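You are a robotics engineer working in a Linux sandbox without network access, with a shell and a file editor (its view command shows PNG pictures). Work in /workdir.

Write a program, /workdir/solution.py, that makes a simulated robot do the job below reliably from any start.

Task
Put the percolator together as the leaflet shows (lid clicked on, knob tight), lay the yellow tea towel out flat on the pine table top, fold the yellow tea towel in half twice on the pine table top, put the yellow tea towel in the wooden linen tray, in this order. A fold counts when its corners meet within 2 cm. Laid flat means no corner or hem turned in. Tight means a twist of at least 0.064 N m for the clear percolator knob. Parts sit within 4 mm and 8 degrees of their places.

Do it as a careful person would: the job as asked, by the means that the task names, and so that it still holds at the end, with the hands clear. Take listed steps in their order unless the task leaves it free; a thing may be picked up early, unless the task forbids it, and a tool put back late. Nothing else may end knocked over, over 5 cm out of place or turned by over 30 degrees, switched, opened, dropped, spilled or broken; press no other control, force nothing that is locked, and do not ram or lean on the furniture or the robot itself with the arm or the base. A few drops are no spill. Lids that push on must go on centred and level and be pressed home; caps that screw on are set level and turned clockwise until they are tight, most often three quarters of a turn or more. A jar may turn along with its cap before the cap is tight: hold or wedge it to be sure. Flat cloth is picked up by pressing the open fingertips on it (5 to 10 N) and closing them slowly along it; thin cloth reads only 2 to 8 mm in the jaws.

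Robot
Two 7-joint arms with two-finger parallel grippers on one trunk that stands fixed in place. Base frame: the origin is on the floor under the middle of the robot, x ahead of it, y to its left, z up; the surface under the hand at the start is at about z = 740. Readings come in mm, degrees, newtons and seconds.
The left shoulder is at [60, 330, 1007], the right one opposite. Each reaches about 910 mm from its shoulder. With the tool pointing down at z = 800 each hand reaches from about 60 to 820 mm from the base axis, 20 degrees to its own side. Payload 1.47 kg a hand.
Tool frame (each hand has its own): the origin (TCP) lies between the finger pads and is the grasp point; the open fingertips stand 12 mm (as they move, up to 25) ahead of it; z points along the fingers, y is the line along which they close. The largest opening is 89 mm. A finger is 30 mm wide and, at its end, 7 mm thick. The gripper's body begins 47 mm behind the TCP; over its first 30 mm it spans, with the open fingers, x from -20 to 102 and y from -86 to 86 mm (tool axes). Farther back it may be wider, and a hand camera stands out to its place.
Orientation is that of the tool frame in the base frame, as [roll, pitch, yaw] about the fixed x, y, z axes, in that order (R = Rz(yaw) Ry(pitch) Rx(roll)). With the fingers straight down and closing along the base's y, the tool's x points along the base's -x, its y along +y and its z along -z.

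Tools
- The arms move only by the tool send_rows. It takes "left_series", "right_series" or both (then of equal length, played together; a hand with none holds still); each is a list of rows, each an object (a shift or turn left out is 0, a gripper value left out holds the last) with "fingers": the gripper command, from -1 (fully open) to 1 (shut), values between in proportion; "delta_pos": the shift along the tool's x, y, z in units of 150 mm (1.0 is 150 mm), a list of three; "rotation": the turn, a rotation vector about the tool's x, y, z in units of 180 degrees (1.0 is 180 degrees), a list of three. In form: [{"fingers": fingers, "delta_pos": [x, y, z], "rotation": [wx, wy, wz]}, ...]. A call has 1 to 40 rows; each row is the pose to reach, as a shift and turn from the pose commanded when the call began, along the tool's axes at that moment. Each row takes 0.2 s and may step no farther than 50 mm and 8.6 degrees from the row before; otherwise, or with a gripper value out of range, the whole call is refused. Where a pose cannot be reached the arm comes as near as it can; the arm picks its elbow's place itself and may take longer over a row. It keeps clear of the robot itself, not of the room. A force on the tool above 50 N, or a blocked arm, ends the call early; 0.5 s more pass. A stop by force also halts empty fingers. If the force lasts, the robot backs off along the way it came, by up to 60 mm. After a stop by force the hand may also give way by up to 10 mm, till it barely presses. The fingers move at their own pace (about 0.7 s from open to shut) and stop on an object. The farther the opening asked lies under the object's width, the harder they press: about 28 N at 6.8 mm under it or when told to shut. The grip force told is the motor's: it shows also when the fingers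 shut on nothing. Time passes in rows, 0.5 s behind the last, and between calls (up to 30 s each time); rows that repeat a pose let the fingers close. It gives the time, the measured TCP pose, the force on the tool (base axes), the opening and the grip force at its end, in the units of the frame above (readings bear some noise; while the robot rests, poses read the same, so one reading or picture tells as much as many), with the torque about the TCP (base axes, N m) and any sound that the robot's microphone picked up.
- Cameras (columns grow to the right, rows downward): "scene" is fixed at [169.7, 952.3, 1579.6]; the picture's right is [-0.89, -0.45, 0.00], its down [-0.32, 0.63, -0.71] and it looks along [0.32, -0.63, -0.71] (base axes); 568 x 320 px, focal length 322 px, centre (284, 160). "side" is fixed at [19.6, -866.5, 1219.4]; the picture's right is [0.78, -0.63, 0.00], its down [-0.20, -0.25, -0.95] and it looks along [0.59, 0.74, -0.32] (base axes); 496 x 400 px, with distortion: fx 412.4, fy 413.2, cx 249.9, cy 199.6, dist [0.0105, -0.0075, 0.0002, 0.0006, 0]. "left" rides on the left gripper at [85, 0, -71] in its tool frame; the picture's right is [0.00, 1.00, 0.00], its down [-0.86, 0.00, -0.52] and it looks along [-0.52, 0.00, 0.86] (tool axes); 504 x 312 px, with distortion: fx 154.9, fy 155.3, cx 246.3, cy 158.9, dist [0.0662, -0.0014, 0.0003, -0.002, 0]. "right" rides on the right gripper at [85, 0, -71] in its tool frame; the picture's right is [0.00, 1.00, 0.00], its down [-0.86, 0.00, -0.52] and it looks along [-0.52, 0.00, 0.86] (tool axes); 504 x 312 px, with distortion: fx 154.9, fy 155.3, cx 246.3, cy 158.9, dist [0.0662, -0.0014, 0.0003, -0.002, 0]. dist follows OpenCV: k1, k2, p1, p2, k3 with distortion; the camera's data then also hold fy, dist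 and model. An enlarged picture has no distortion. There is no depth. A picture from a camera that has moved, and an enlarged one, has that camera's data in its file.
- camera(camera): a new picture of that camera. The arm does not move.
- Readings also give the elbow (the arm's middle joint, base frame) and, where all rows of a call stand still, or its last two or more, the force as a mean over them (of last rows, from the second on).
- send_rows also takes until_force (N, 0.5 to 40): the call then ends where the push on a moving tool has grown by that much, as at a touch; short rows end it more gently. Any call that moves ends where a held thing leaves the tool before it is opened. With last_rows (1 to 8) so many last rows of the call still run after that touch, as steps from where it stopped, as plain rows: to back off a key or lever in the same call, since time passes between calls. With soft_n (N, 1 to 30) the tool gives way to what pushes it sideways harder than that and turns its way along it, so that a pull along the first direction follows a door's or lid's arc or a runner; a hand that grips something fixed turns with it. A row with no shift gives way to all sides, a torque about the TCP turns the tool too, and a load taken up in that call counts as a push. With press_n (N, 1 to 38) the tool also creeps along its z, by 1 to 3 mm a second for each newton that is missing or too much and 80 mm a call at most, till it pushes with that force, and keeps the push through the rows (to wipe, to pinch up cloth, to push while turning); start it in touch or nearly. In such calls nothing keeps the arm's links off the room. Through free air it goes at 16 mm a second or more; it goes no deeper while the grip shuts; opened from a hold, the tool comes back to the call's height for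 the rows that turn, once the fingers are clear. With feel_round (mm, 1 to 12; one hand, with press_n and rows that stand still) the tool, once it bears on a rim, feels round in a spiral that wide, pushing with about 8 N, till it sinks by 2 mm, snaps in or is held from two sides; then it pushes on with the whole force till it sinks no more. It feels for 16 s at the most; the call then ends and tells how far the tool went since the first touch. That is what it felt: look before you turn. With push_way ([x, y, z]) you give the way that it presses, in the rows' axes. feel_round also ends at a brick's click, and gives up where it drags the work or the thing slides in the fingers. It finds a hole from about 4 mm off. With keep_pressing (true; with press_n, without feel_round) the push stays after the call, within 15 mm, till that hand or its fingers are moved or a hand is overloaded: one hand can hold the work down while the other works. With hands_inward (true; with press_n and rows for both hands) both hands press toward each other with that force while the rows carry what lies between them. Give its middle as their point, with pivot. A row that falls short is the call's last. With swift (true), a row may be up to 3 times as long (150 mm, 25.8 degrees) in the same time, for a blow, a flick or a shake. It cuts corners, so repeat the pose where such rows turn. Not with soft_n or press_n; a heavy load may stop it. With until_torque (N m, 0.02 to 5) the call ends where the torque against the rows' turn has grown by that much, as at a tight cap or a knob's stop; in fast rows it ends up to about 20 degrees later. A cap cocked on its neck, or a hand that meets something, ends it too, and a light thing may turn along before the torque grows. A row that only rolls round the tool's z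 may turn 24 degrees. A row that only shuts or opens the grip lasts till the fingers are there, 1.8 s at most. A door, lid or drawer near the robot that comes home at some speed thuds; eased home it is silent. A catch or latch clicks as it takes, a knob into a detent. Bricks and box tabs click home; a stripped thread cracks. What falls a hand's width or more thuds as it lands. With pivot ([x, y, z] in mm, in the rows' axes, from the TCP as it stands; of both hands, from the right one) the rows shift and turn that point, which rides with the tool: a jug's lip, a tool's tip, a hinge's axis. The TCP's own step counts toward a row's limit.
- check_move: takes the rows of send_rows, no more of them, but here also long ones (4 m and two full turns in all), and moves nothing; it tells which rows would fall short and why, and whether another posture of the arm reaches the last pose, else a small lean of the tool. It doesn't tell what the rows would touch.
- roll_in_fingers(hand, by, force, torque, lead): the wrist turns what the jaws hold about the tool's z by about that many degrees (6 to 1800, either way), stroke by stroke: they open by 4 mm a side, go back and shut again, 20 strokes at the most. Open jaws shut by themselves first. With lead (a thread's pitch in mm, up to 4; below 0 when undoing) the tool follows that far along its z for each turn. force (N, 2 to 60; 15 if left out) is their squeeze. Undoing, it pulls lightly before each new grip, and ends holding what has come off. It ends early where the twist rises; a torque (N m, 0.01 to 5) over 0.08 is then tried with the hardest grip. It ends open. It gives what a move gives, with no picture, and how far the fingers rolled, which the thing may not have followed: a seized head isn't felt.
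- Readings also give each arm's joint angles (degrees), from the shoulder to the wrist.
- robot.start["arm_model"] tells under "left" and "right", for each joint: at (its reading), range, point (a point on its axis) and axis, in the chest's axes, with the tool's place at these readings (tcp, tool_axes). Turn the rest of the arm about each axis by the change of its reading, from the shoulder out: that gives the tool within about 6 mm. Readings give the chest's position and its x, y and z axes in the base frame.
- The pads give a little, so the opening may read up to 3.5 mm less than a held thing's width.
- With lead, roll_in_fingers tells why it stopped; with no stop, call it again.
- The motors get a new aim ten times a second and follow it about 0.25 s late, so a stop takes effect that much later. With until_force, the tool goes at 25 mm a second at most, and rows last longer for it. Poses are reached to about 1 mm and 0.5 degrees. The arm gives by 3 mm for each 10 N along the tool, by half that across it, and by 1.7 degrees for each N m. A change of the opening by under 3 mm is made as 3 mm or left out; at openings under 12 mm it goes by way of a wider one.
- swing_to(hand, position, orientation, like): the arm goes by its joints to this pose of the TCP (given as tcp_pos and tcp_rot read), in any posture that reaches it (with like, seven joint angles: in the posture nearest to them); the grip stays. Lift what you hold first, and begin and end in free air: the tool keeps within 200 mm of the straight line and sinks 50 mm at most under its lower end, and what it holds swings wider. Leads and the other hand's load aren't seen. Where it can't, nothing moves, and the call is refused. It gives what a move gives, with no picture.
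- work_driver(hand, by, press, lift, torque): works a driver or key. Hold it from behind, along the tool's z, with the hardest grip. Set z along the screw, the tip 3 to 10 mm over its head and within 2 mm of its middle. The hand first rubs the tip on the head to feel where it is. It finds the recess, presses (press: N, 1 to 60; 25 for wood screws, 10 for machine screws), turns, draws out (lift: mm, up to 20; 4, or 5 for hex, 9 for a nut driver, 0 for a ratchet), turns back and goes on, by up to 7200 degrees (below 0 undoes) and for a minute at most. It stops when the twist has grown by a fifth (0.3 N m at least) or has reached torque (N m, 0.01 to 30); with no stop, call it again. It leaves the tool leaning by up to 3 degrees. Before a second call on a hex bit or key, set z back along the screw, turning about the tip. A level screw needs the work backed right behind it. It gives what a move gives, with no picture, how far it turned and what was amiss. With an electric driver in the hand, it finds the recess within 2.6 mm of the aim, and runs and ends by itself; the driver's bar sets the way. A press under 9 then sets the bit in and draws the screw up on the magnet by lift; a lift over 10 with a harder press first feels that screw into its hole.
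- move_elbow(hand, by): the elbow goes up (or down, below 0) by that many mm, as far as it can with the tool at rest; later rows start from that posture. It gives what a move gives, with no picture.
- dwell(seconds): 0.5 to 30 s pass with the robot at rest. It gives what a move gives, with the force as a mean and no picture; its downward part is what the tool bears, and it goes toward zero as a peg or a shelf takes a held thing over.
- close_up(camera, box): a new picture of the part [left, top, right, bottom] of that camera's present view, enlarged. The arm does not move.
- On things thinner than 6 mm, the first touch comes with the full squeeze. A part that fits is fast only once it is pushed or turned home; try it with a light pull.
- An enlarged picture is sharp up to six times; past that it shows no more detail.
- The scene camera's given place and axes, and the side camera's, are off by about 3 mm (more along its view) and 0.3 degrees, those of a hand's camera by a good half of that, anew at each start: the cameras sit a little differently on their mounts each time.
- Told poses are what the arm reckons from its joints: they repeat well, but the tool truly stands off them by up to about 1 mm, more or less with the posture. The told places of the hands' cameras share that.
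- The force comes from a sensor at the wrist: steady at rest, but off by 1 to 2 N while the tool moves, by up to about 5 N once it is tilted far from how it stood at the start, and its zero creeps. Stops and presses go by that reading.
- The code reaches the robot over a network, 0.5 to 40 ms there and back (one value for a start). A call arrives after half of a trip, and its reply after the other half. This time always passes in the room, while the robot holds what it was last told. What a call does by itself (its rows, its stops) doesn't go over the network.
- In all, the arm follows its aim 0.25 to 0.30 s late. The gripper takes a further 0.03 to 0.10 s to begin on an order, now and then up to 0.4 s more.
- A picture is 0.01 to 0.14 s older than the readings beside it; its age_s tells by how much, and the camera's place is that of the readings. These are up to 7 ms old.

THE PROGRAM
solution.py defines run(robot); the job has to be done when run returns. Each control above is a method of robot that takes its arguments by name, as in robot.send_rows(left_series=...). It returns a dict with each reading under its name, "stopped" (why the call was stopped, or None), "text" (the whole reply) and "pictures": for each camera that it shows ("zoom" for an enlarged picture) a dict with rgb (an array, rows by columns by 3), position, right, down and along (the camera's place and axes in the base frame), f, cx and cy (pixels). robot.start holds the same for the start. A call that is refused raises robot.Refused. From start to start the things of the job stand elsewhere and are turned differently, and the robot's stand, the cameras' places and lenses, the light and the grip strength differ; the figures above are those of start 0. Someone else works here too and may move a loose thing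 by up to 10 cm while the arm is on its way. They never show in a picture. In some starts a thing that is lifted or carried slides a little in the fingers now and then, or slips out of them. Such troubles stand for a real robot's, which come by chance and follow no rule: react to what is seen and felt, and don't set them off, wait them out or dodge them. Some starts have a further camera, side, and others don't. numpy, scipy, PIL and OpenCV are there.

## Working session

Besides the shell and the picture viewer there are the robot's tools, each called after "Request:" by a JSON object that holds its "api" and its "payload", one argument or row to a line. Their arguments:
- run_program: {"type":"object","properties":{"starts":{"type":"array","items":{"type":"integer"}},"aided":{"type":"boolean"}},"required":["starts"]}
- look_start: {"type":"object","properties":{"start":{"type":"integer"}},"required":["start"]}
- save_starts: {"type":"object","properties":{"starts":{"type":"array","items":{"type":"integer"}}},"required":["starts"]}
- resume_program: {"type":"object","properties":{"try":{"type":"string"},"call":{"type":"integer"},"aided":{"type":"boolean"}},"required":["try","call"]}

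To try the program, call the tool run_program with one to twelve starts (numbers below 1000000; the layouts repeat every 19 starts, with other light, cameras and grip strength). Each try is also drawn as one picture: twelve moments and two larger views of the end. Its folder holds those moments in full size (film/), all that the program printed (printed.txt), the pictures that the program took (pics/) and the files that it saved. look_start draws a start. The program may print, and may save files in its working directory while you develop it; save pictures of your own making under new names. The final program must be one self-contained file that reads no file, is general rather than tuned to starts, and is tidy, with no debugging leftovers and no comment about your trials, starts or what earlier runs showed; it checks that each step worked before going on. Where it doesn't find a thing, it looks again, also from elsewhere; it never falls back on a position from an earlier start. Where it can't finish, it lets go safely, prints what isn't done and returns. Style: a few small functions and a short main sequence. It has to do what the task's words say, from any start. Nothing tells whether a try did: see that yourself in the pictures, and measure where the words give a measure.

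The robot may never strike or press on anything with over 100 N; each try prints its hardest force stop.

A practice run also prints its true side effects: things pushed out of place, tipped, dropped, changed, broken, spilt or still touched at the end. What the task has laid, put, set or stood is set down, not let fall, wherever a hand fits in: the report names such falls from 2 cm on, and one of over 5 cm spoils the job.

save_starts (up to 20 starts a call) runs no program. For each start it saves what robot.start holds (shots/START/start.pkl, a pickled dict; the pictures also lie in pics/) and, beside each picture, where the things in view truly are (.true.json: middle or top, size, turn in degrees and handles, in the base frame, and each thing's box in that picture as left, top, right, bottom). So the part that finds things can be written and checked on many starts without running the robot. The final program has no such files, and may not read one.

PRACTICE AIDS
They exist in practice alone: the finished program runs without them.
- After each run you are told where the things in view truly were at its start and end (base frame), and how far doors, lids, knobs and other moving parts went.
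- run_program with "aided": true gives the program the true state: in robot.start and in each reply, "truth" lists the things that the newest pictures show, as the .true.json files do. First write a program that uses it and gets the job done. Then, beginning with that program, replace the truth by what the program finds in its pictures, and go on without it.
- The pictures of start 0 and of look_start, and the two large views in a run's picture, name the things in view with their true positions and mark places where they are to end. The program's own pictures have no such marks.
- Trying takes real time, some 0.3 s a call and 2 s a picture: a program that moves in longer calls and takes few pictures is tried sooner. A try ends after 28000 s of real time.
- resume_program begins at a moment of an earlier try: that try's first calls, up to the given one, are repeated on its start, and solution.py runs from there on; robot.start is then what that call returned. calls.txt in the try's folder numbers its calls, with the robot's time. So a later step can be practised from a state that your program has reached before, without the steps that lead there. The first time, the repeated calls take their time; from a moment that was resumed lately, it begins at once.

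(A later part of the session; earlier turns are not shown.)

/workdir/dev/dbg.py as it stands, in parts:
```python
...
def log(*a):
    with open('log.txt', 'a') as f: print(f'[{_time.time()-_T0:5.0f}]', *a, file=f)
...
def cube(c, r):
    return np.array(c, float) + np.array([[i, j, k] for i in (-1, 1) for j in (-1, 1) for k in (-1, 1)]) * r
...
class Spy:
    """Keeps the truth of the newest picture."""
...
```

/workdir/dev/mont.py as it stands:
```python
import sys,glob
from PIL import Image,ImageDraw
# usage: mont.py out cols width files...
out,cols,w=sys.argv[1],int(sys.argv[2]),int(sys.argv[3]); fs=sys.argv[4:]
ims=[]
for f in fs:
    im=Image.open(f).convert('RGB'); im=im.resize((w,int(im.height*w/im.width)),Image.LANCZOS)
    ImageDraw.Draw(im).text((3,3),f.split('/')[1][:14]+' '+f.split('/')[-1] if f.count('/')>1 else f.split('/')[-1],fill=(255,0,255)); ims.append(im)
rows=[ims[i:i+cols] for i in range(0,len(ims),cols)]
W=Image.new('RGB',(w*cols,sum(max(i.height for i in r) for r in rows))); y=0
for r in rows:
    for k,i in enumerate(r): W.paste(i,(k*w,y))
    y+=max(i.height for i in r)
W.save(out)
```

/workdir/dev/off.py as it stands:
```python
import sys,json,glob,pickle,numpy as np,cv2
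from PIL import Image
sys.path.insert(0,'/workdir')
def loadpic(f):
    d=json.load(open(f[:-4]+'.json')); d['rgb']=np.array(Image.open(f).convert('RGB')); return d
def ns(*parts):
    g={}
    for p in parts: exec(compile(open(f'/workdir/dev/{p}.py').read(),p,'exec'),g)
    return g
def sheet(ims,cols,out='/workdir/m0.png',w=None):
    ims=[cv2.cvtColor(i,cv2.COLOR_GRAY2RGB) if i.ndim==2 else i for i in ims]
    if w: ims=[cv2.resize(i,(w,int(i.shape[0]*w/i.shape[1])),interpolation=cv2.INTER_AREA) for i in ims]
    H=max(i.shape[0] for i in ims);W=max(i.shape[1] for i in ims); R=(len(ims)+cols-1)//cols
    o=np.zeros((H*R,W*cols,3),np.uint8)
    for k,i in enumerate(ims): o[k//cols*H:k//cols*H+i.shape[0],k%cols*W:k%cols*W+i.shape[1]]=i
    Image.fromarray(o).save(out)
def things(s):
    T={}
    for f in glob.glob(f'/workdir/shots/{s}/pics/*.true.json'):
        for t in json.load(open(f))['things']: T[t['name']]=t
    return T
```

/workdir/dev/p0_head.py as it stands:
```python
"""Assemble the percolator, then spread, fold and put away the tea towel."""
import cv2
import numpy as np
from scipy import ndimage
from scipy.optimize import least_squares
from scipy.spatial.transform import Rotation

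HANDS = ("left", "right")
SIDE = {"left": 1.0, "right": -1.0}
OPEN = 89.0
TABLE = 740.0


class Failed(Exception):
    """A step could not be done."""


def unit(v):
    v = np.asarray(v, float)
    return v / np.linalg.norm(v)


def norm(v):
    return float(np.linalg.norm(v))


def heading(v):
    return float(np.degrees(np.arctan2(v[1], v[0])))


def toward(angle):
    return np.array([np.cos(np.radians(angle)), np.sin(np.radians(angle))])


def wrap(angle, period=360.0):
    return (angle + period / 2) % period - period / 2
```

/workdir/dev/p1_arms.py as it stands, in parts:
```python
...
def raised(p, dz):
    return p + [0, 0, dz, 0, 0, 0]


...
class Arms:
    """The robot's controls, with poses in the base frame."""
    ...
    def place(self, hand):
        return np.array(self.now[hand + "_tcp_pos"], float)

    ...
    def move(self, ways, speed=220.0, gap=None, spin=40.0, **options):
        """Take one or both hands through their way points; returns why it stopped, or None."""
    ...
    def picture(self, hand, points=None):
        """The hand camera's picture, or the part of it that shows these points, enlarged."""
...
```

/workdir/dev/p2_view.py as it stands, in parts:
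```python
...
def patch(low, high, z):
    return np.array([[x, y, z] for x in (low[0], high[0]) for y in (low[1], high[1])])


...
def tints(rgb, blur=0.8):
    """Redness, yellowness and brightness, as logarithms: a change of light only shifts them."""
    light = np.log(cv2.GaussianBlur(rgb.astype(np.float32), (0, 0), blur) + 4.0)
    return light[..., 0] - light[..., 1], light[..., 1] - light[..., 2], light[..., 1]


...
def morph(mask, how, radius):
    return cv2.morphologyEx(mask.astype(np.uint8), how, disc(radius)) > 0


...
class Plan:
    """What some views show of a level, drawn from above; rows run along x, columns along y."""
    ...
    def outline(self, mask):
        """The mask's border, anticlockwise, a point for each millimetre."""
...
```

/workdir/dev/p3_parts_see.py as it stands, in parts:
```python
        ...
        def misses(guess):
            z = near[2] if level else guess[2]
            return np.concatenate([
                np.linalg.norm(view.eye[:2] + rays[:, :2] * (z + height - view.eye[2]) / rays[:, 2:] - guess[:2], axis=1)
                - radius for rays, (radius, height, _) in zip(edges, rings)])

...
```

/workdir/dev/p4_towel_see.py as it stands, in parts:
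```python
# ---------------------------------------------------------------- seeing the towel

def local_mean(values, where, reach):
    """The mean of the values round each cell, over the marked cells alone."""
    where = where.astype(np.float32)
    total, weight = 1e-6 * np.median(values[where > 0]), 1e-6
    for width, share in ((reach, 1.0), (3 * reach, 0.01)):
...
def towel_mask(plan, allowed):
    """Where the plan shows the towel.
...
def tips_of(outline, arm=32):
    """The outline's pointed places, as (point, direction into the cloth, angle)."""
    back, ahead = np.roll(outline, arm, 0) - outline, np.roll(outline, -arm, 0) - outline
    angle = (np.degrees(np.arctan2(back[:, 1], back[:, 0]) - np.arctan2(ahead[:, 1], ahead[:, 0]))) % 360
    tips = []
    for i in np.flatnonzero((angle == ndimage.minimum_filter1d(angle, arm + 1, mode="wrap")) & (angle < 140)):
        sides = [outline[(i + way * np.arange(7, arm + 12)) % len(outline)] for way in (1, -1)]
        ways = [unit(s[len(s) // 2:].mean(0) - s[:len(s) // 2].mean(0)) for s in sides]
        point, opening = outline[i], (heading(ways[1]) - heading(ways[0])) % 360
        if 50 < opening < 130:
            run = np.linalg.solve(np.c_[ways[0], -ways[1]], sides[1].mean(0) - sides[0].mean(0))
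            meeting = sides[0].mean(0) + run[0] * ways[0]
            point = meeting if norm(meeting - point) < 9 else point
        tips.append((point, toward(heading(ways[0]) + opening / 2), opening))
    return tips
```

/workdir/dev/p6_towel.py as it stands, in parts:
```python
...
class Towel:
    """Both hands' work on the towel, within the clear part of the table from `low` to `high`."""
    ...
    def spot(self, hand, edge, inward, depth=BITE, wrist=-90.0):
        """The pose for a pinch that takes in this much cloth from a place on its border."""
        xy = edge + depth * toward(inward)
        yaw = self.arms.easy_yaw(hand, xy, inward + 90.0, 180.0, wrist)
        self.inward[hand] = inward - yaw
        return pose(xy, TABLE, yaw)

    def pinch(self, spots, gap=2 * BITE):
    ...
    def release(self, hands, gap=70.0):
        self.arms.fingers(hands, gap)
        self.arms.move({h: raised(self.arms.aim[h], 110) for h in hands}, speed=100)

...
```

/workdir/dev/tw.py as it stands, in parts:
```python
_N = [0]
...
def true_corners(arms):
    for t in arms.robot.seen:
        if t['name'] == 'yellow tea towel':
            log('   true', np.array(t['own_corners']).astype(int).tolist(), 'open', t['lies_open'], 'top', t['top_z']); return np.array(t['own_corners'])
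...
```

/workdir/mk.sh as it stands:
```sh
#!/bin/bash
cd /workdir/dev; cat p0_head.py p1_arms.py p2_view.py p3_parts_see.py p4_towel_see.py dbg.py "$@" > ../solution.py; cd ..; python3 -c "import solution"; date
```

```bash
cd /workdir; cat > cl.sh <<'EOF'
#!/bin/bash
# cl.sh run start : very compact cloth log
cut -c9- runs/$1_start$2/log.txt | sed 's/ q \[[^]]*\]//; s/  */ /g; s/\[ /[/g; s/stopped in row [0-9]* (\(left\|right\) hand).*/STOP/; s/\.[0-9]\? / /g; s/\], \[/|/g; s/, / /g' | cut -c1-${3:-130}
EOF
chmod +x cl.sh; ./cl.sh 018 7 | grep -v "^ *true\|taut.* r \|laid.* r " ; python3 dev/mont.py m0.png 7 270 runs/018_start0/p0*.png runs/018_start7/p0*.png runs/018_start12/p0*.png; ls runs/018*/p0*.png | wc -l
```

```text
zone [215 -411.] [620 139.]
heap area 0.207 [([367 -71] 14 105) ([374 -87] 42 100) ([529 -123] 108 91) ([559 -58] -162 96) ([513 107] -134 90) ([391 74] -3 60
shut t 50 r [512 -90 766 -149 0 0.3] F [-0 -0 6.9] gap 3 5 
hang t 60 r [415 53 1310 -30 37 40.4] F [-0 0 0 ] gap 3 4 
trail area 0.311 [([342 -451] 48 97) ([479 -451] 134 91) ([401 -40] -100 55) ([327 -164] -30 94)]
shut t 78 l [397 -69 768 -10 0 -0.4] F [0 -0 7.3] gap 2 24 
taut t 89 l [383 67 1119 -0 0 -0.1] F [0 -2 0 ] gap 2 24 STOP
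WIDTH 408.8033512582792
hang t 98 l [384 -16 1271 0 -0 0.1] F [-0 -0 -0.4] gap 2 25 
trail area 0.411 [([344 -24] 35 91) ([478 -244] 81 82) ([519 178] -131 96) ([400 177] -47 95) ([378 178] -84 35) ([354 84] -34 110
shut t 117 r [484 -215 765 -8 0 0.4] F [0 1 6.3] gap 2 25 
taut t 126 l [384 89 1118 -0 -0 0.2] F [0 -2 0 ] gap 2 25 STOP
WIDTH 449.2024265295102
hang t 139 r [416 53 1309 -30 37 40.2] F [0 0 0 ] gap 2 25 
trail area 0.462 [([335 -451] 49 99) ([470 -451] 135 89) ([465 -10] -125 101)]
shut t 158 l [449 -35 768 -35 -0 -0.6] F [-0 -1 6.5] gap 3 25 
taut t 167 l [384 85 1120 -0 0 0.1] F [-0 -2 -0.2] gap 3 24 STOP
WIDTH 444.0013063043846
hang t 176 l [384 -15 1273 -0 0 -0.1] F [0 -0 -0.7] gap 3 24 
trail area 0.498 [([457 -225] 74 111) ([523 178] -129 101) ([331 184] -54 73)]
shut t 198 r [466 -196 765 -15 0 0.1] F [0 0 6.8] gap 3 7 
taut t 207 l [385 80 1120 -0 0 0.2] F [0 -2 -0.7] gap 3 24 STOP
WIDTH 430.9006033878347
laid t 211 l [199 72 975 0 0 0.1] F [0 -1 -0.3] gap 3 24 
17
```

View /workdir/m0.png

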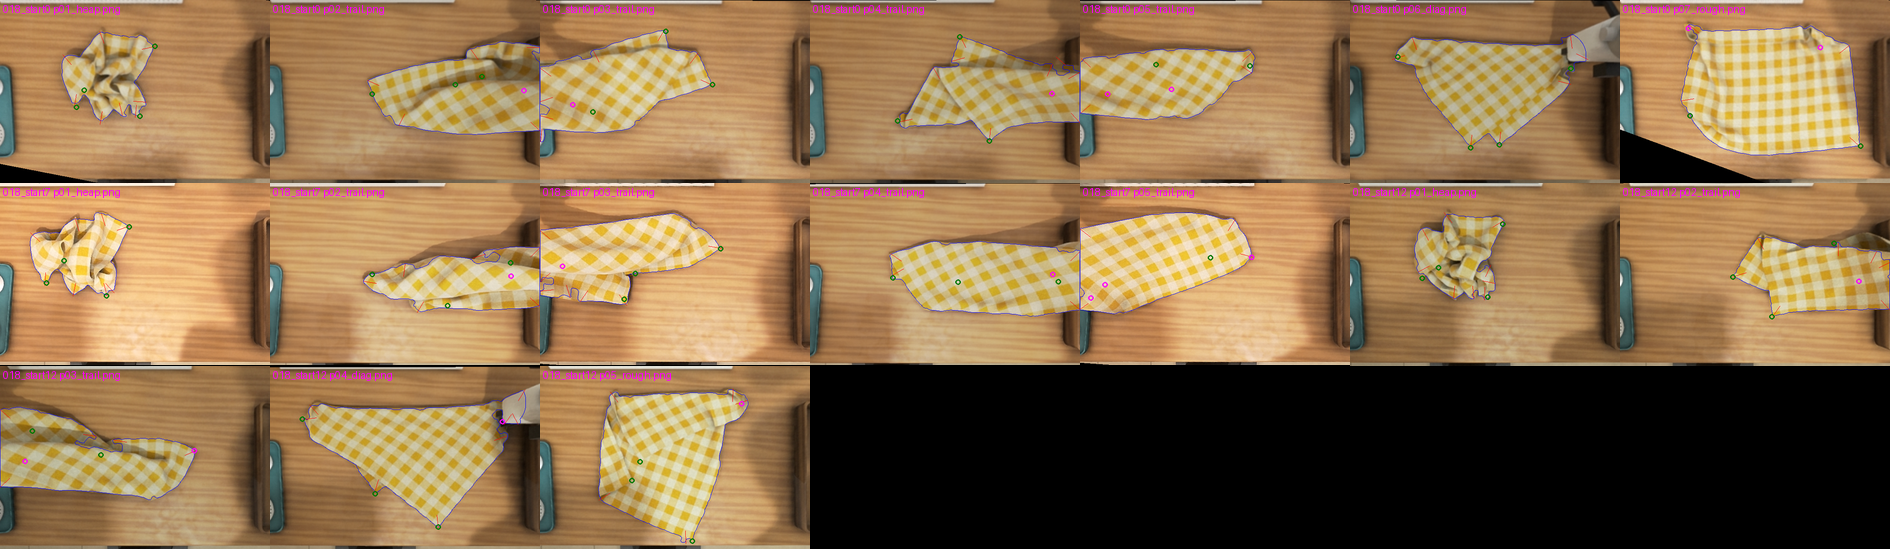

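```bash
cd /workdir; grep -h "laid\|hang" runs/018_start7/log.txt | cut -c9-330 | tail -4; ./cl.sh 018 0 | grep -v "taut.* r \|laid.* r " | tail -22; ls runs/018_start0/pics | grep -v json | tr '\n' ' '
```

```text
taut t 207.9 l [ 385.7   80.1 1120.2   -0.2    0.     0.2] F [ 0.1 -2.5 -0.7] gap 3.6 24.4 q [  27  -12    9  105    2   88 -144] stopped in row 18 (left hand): the force on the tool changed by as much as was asked; the 
taut t 207.9 r [ 385.1 -350.8 1119.8  -19.5   -0.1    0. ] F [ 0.2  2.2 -0.4] gap 3.3 7.5 q [  18  -30  -16  118   -8   91 -156] stopped in row 18 (left hand): the force on the tool changed by as much as was asked; the 
laid t 211.4 l [199.1  72.2 975.2   0.2   0.1   0.1] F [ 0.7 -1.4 -0.3] gap 3.6 24.6 q [  36  -39   21  147   14   70 -131] 
laid t 211.4 r [ 200.  -345.5  985.2  -21.3   -0.1   -0.1] F [ 0.   0.9 -0.1] gap 3.3 7.7 q [  13  -77  -10  161  -10   96 -149]  right hand out of reach, : row 14 (row 14: the arm would meet the robot's body; short by 9.0 mm and 0.0 degrees)
shut t 146 l [406 76 767 12 0 -0.5] F [-0 -0 7.2] gap 8 25 
taut t 156 l [434 231 1119 3 0 -0.3] F [-0 -2 -0.4] gap 8 24 STOP
 true [[407 -17 922|433 233 1100|457 68 860|435 -233 1095]] open 0.23 top 1134.0
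WIDTH 463.40062580881346
hang t 165 l [435 120 1303 0 -0 0.1] F [0 0 -0.4] gap 7 22 
 true [[415 78 948|434 123 1284|448 142 991|449 141 808]] open 0.13 top 1317.0
 true [[532 137 741|463 250 948|474 101 767|529 -82 741]] open 0.29 top 977.0
trail area 0.383 [([561 -87] 133 73) ([547 312] -133 97) ([418 314] -48 97)]
shut t 187 r [544 -67 766 -136 0 0.1] F [1 -1 7.9] gap 3 28 
taut t 196 l [435 203 1120 2 0 -0.2] F [0 -1 -0.1] gap 3 27 STOP
 true [[467 -40 865|434 204 1098|441 24 878|413 -205 1094]] open 0.23 top 1127.0
WIDTH 407.60012266926515
laid t 203 l [545 199 770 0 0 0.2] F [-0 -1 3.5] gap 3 27 
 true [[344 -34 746|550 203 741|337 33 741|523 -201 744]] open 0.46 top 772.0
diag area 0.496 [([344 -34] -4 99) ([545 -240] 64 95) ([600 -199] -171 72) ([544 216] -71 68) ([338 34] -6 88)]
shut t 222 l [368 28 766 83 0 -0.7] F [0 -1 6.8] gap 2 9 
taut t 235 l [436 153 1119 -10 0 -0.4] F [0 -1 -0.3] gap 2 28 STOP
 true [[473 -195 803|486 187 816|440 153 1098|423 -167 1093]] open 0.15 top 1121.0
WIDTH 307.9031341185081
laid t 242 l [599 152 772 -3 0 0.1] F [-0 -1 4.5] gap 2 28 
 true [[341 -247 741|412 151 741|617 155 768|572 -153 757]] open 0.75 top 771.0
rough area 0.76 [([342 -244] 49 96) ([625 153] -127 23)]
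000_left.png 000_right.png 000_scene.png 000_side.png 004_right.png 005_left.png 008_right.png 019_right.png 020_zoom.png 030_scene.png 031_side.png 035_left.png 036_zoom.png 046_scene.png 047_side.png 054_scene.png 055_side.png 059_right.png 060_zoom.png 070_scene.png 071_side.png 078_scene.png 079_side.png 083_left.png 084_zoom.png 093_scene.png 094_side.png 101_scene.png 102_side.png 106_right.png 107_zoom.png 115_scene.png 116_side.png 122_left.png 123_zoom.png 134_scene.png 135_side.png 142_right.png 143_zoom.png 
```

View /workdir/runs/018_start0/film.png

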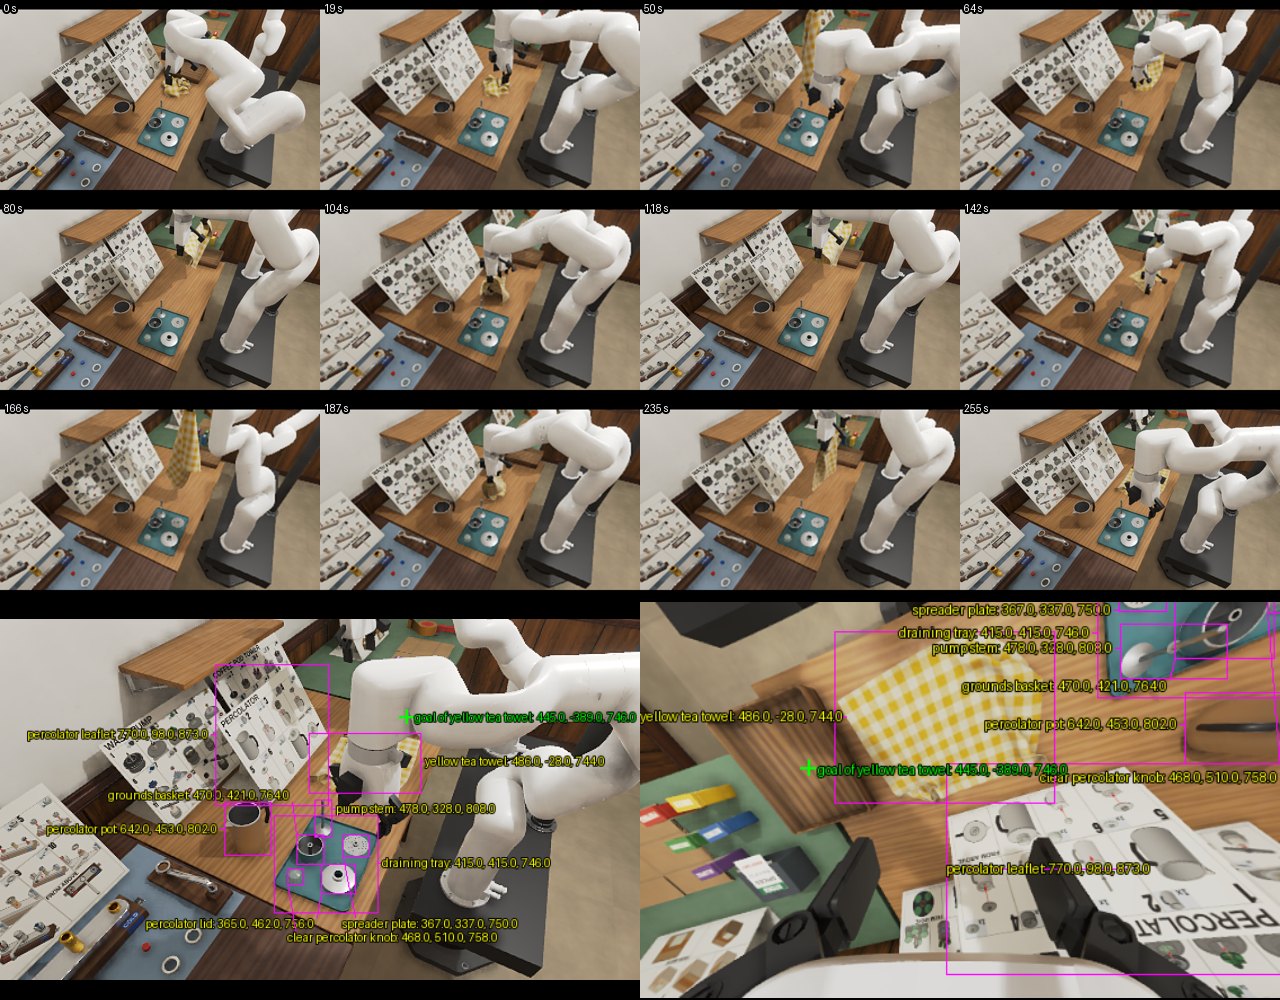

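```bash
cd /workdir; python3 dev/mont.py m0.png 3 630 runs/018_start0/p06*.png runs/018_start0/p07*.png runs/018_start12/p05*.png runs/018_start0/pics/135_side.png runs/018_start0/pics/116_side.png runs/018_start0/pics/102_side.png
```

```text
(no output)
```

View /workdir/m0.png

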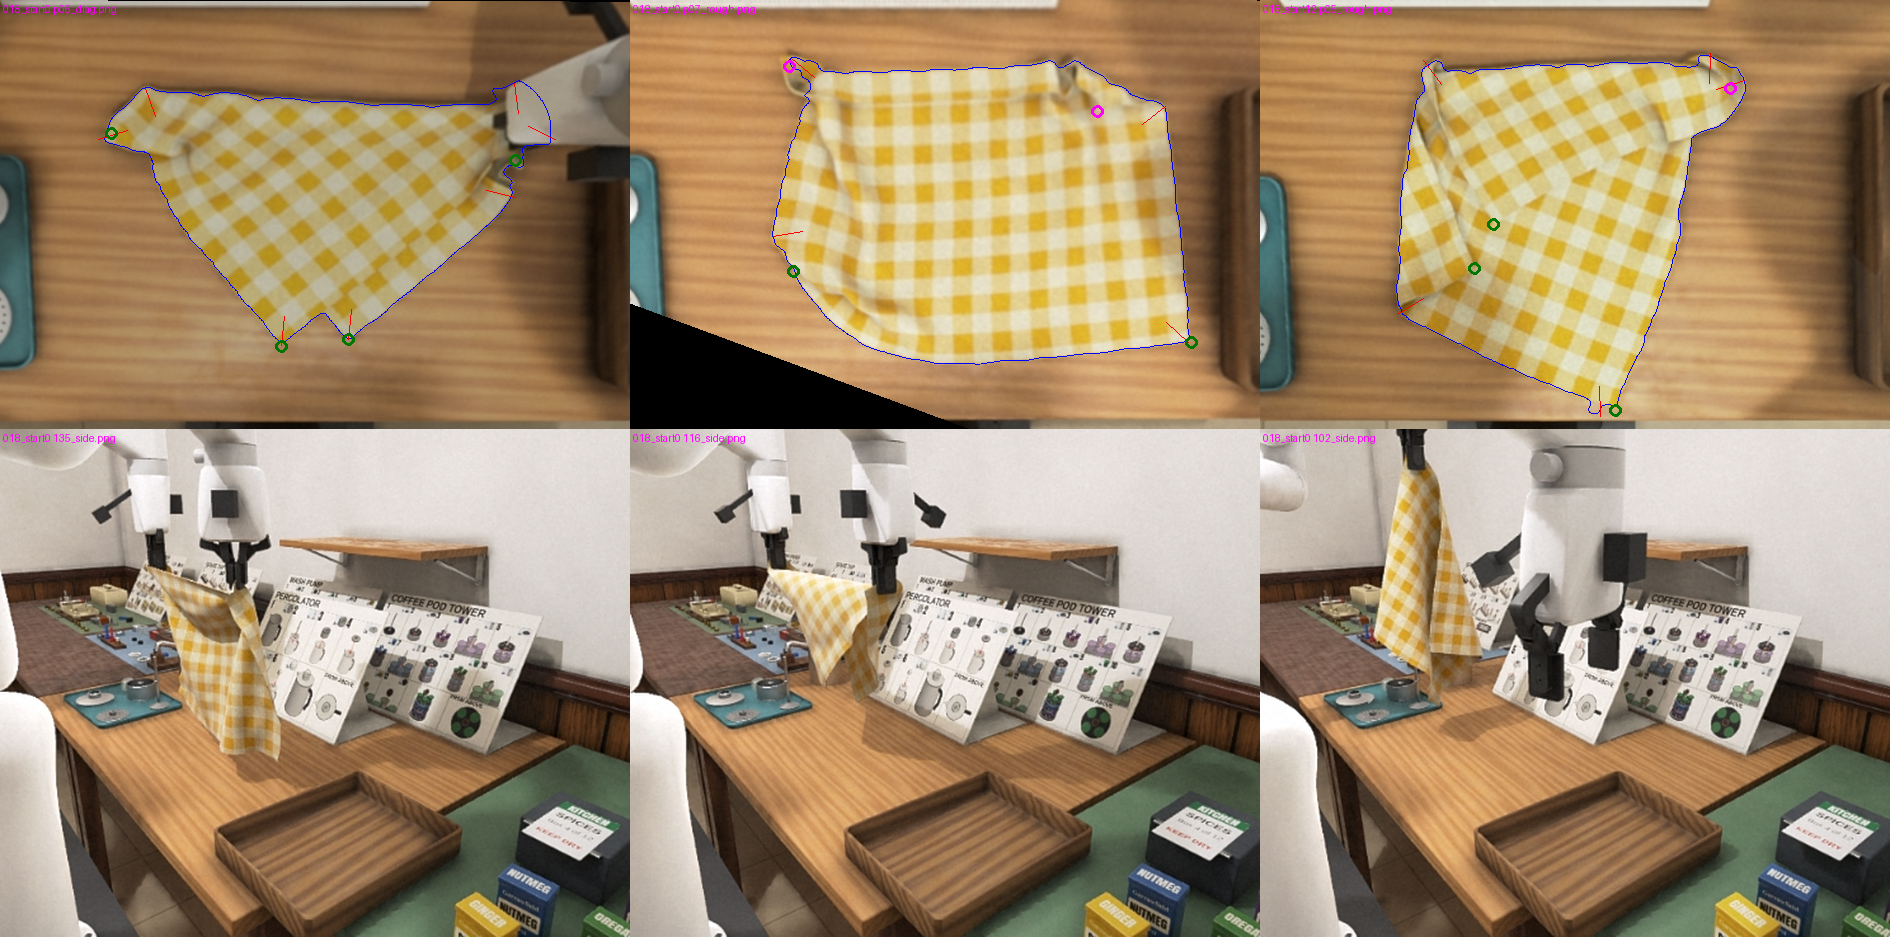

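```bash
cd /workdir/dev; cat >> tw.py <<'EOF'
def jaws(a, h, tag, r=38):
    v = a.picture(h, cube(a.place(h) - [0, 0, 25], r) * [1, 1, 1]); _N[0] += 1
    cv2.imwrite(f'j{_N[0]:02d}_{tag}.png', v.rgb[..., ::-1])
def near_look(tw, h, xy, tag, half=90):
    a = tw.arms; low, high = np.array(xy[:2]) - half, np.array(xy[:2]) + half
    plan = Plan([a.picture(h, patch(low, high, TABLE))], low, high, TABLE + 1, 0.5); c = true_corners(a); _N[0] += 1
    cv2.imwrite(f'j{_N[0]:02d}_{tag}.png', plan.rgb[::-1, ::-1, ::-1]); return c
EOF
cat > e11.py <<'EOF'
def run(robot):
    a = Arms(Spy(robot)); tw = Towel(a, (265, -276), (673, 274)); h = 'right'
    a.picture(h); c = true_corners(a)[0][:2]
    for gap, out in ((24, 6), (30, 0), (36, 6), (44, 0), (30, 12), (20, -6)):
        edge = c + 16 * toward(96)
        s = tw.spot(h, edge, 6, gap / 2 - out); ok = tw.pinch({h: s}, gap); p = a.aim[h].copy()
        a.move({h: raised(p, 25)}); jaws(a, h, f'g{gap}o{out}'); true_corners(a); log('VARIANT', gap, out, a.gap(h))
        a.move({h: raised(s, 28)}, speed=60); tw.release([h], 50)
        c = near_look(tw, h, c + [30, 30], 'after')[0][:2]
EOF
cd ..; ./mk.sh p6_towel.py tw.py e11.py; tail -2 runs/018_start0/calls.txt
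```

```text
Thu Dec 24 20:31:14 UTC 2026
115 254.9 s camera
116 255.0 s close_up
```

Request:
{"api": "resume_program", "payload": {
  "try": "018_start0",
  "call": 116,
  "aided": true
}}

```text
start 0: the program ran to its end; ended at 338 s after 74 calls; force stops 0; side effects: linen box was pushed out of place; picture: runs/019_start0/film.png
truly, at the start (base frame, mm): percolator pot middle [642.0, 453.0, 802.0], turned -110.0 degrees; pump stem middle [478.0, 328.0, 808.0], turned -87.0 degrees; grounds basket middle [470.0, 421.0, 764.0], turned -87.0 degrees; spreader plate middle [367.0, 337.0, 750.0], turned -87.0 degrees; percolator lid middle [365.0, 462.0, 756.0], turned -87.0 degrees; clear percolator knob middle [468.0, 510.0, 758.0], turned -87.0 degrees; yellow tea towel middle [495.0, 66.0, 764.0], its own corners [[411.0, -12.0, 741.0], [472.0, 118.0, 741.0], [432.0, 136.0, 741.0], [576.0, -43.0, 741.0]], 21% lying open; pine table top top [670.0, 98.0, 740.0], turned 90.0 degrees; linen box top [506.0, -154.0, 746.0], turned -92.0 degrees; wooden linen tray middle [506.0, -154.0, 762.0], turned -92.0 degrees; draining tray middle [415.0, 415.0, 746.0], turned -87.0 degrees; percolator leaflet middle [770.0, 98.0, 873.0], turned -90.0 degrees
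truly, at the end (base frame, mm): percolator pot middle [642.0, 453.0, 802.0], turned -110.0 degrees; pump stem middle [478.0, 328.0, 808.0], turned -87.0 degrees; grounds basket middle [470.0, 421.0, 764.0], turned -87.0 degrees; spreader plate middle [367.0, 337.0, 750.0], turned -87.0 degrees; percolator lid middle [365.0, 462.0, 756.0], turned -87.0 degrees; clear percolator knob middle [468.0, 510.0, 758.0], turned -87.0 degrees; yellow tea towel middle [453.0, -55.0, 744.0], its own corners [[275.0, -253.0, 750.0], [397.0, 130.0, 741.0], [596.0, 134.0, 768.0], [515.0, -194.0, 757.0]], 75% lying open; pine table top top [670.0, 98.0, 740.0], turned 90.0 degrees; linen box top [445.0, -389.0, 746.0], turned -90.0 degrees; wooden linen tray middle [445.0, -389.0, 762.0], turned -90.0 degrees; draining tray middle [415.0, 415.0, 746.0], turned -87.0 degrees; ginger tin middle [435.0, -635.0, 778.0], turned -95.0 degrees
```

```bash
cd /workdir; ./cl.sh 019 0 | sed 's/\(true \[\[[^|]*\)|.*/\1/' | paste - - - - | cut -c1-220; python3 dev/mont.py m0.png 6 310 runs/019_start0/j*.png
```

```text
 true [[341 -247 741	shut t 264 r [347 -229 766 -84 0 0.4] F [0 -1 8.1] gap 3 28 	 true [[343 -245 785	VARIANT 24 6 1.8
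 true [[321 -243 742	shut t 277 r [336 -225 766 -84 0 0.2] F [0 -0 7 ] gap 2 27 	 true [[337 -246 801	VARIANT 30 0 2.1
 true [[316 -249 747	shut t 290 r [328 -230 766 -84 0 0.3] F [1 1 5.7] gap 1 27 	 true [[327 -246 802	VARIANT 36 6 1.8
 true [[309 -247 751	shut t 304 r [330 -228 765 -84 0 0.1] F [-0 0 7.1] gap 2 12 	 true [[331 -247 788	VARIANT 44 0 2.8
 true [[298 -255 741	shut t 317 r [301 -237 766 -84 0 0.1] F [1 -1 8.3] gap 1 27 	 true [[301 -255 787	VARIANT 30 12 1.8
 true [[293 -252 756	shut t 330 r [308 -233 766 -83 -0 0.1] F [0 0 3 ] gap 0 22 	 true [[287 -252 757	VARIANT 20 -6 0.0
 true [[275 -253 750			
```

View /workdir/m0.png

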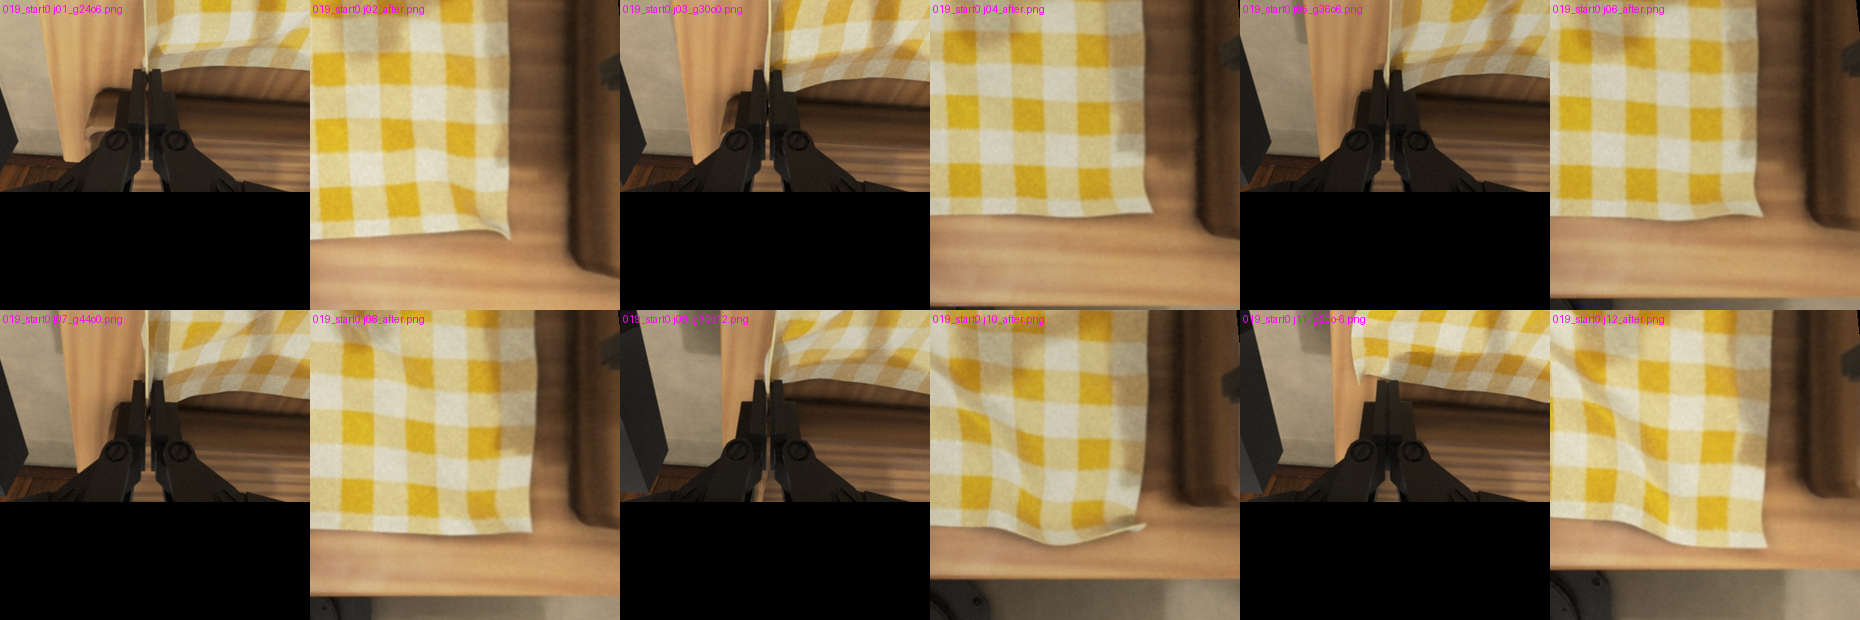

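```bash
cd /workdir/dev
cat >> p4_towel_see.py <<'EOF'
class Sight:
    """The towel as it lies: its outline, its tips, and the way its checks run."""

    def __init__(self, plan, allowed):
        self.plan, self.mask = plan, towel_mask(plan, allowed)
        if self.mask.sum() < 3000:
            raise Failed("the towel was not found")
        self.outline = plan.outline(self.mask)
        inside = morph(allowed & plan.seen, cv2.MORPH_ERODE, 4)
        inside[[0, -1]] = inside[:, [0, -1]] = False
        inside = morph(inside, cv2.MORPH_ERODE, 3)
        self.tips = [tip for tip in tips_of(self.outline) if self.at(inside, tip.point)]
        down, across = np.gradient(tints(plan.rgb, 1.5)[1])
        slope = (down + 1j * across) * morph(self.mask, cv2.MORPH_ERODE, 4)
        fourfold = slope ** 4 / (np.abs(slope) ** 2 + 1e-9)
        fourfold = ndimage.gaussian_filter(fourfold.real, 9) + 1j * ndimage.gaussian_filter(fourfold.imag, 9)
        self.grain = self.mask * fourfold / (np.abs(fourfold) + 1e-12)

    def at(self, field, points):
        cells = np.clip(np.rint(points - self.plan.low).astype(int), 0, np.array(field.shape) - 1)
        return field[cells[..., 0], cells[..., 1]]

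    def with_grain(self, points, direction):
        """1 where the checks at these points run along this direction, -1 where they run aslant."""
        return float(np.mean(self.at(self.grain, points) * np.exp(-4j * np.radians(direction))).real)

    def squareness(self, tip):
        """How much a tip looks like one of the towel's own corners, up to 1."""
        return self.with_grain(tip.point + 28 * toward(tip.inward), tip.inward + 45) - abs(tip.angle - 90) / 45

    def long_hems(self):
        """Pairs of tips that a long hem on top seems to join: (score, left tip, right tip, way into the cloth)."""
        found = []
        for a, b in itertools.permutations(self.tips, 2):
            run = b.point - a.point
            if run[1] < 0 and 345 < norm(run) < 445:
                normal = toward(heading(run) + 90)
                normal *= np.sign(normal @ (toward(a.inward) + toward(b.inward)))
                strip = a.point + np.linspace(0.12, 0.88, 30)[:, None] * run + 24 * normal
                ends = sum(max(0.0, self.squareness(tip)) for tip in (a, b))
                found.append((self.with_grain(strip, heading(run)) - abs(norm(run) - LONG) / 400 + 0.1 * ends,
                              a, b, heading(normal)))
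        return sorted(found, key=lambda hem: -hem[0])


EOF
python3 - <<'EOF'
s=open('p4_towel_see.py').read()
s=s.replace('''# ---------------------------------------------------------------- seeing the towel
''','''# ---------------------------------------------------------------- seeing the towel

LONG, SHORT = 420.0, 336.0
Tip = collections.namedtuple("Tip", "point inward angle")

''')
s=s.replace('''"""The outline's pointed places, as (point, direction into the cloth, angle)."""''','''"""The outline's pointed places."""''')
s=s.replace('tips.append((point, toward(heading(ways[0]) + opening / 2), opening))','tips.append(Tip(point, heading(ways[0]) + opening / 2, opening))')
open('p4_towel_see.py','w').write(s)
s=open('p0_head.py').read()
s=s.replace('import cv2\n','import collections\nimport itertools\n\nimport cv2\n')
open('p0_head.py','w').write(s)
s=open('off.py').read()
s+='''
def loadq(f,g):
    d=np.load(f); P=g['Plan'].__new__(g['Plan']); P.rgb=d['rgb']; P.seen=d['seen']; P.low=d['low']; P.cell=1.0
    P.xy=np.stack(np.meshgrid(P.low[0]+np.arange(P.rgb.shape[0]),P.low[1]+np.arange(P.rgb.shape[1]),indexing='ij'),-1)
    z=d['zone']; return P,(P.xy[...,0]>z[0]+2)&(P.xy[...,0]<z[2]-2),d['true']
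'''
open('off.py','w').write(s)
EOF
cat > t6.py <<'EOF'
from off import *
g=ns('p0_head','p2_view','p4_towel_see')
for f in sorted(sum([glob.glob(a) for a in sys.argv[1:]],[])):
    P,al,T=loadq(f,g); S=g['Sight'](P,al)
    lab=lambda t: '-' if not len(T) or np.linalg.norm(T[:,:2]-t.point,axis=1).min()>25 else str(1+np.linalg.norm(T[:,:2]-t.point,axis=1).argmin())
    print(f[-28:-4],'tips',[(lab(t),int(t.angle),round(S.squareness(t),2)) for t in S.tips if S.squareness(t)>0 or lab(t)!='-'],'hems',[(round(s,2),lab(a),lab(b)) for s,a,b,n in S.long_hems()[:3]])
EOF
python3 t6.py '../runs/018*/q*heap.npz' '../runs/018*/q*diag.npz' '../runs/018*/q*rough.npz' | sed 's/np.float64//g'
```

```text
runs/018_start0/q01_heap tips [('-', 97, 0.26), ('1', 63, -0.94), ('4', 106, -1.35), ('3', 65, -0.45), ('-', 70, 0.2)] hems []
runs/018_start0/q06_diag tips [('1', 99, 0.79), ('2', 68, 0.37), ('3', 88, 0.96)] hems [(0.7, '3', '-'), (-0.52, '2', '-'), (-0.75, '-', '-')]
uns/018_start0/q07_rough tips [('1', 96, 0.84), ('3', 23, -2.44)] hems [(0.48, '-', '1'), (0.4, '3', '-'), (0.38, '-', '-')]
uns/018_start12/q01_heap tips [('4', 62, 0.23), ('3', 143, -2.19), ('1', 83, 0.3)] hems []
uns/018_start12/q04_diag tips [('1', 89, 0.98), ('-', 113, 0.12), ('4', 95, 0.0), ('-', 70, 0.11), ('2', 149, -0.31), ('3', 108, -0.47)] hems [(1.02, '2', '1'), (0.99, '-', '1'), (0.8, '1', '-')]
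ns/018_start12/q05_rough tips [('4', 85, -0.56)] hems [(0.69, '-', '4'), (-0.02, '-', '-')]
runs/018_start7/q01_heap tips [('1', 105, -1.04), ('1', 100, 0.76), ('4', 91, 0.96), ('3', 60, -0.58)] hems []
```

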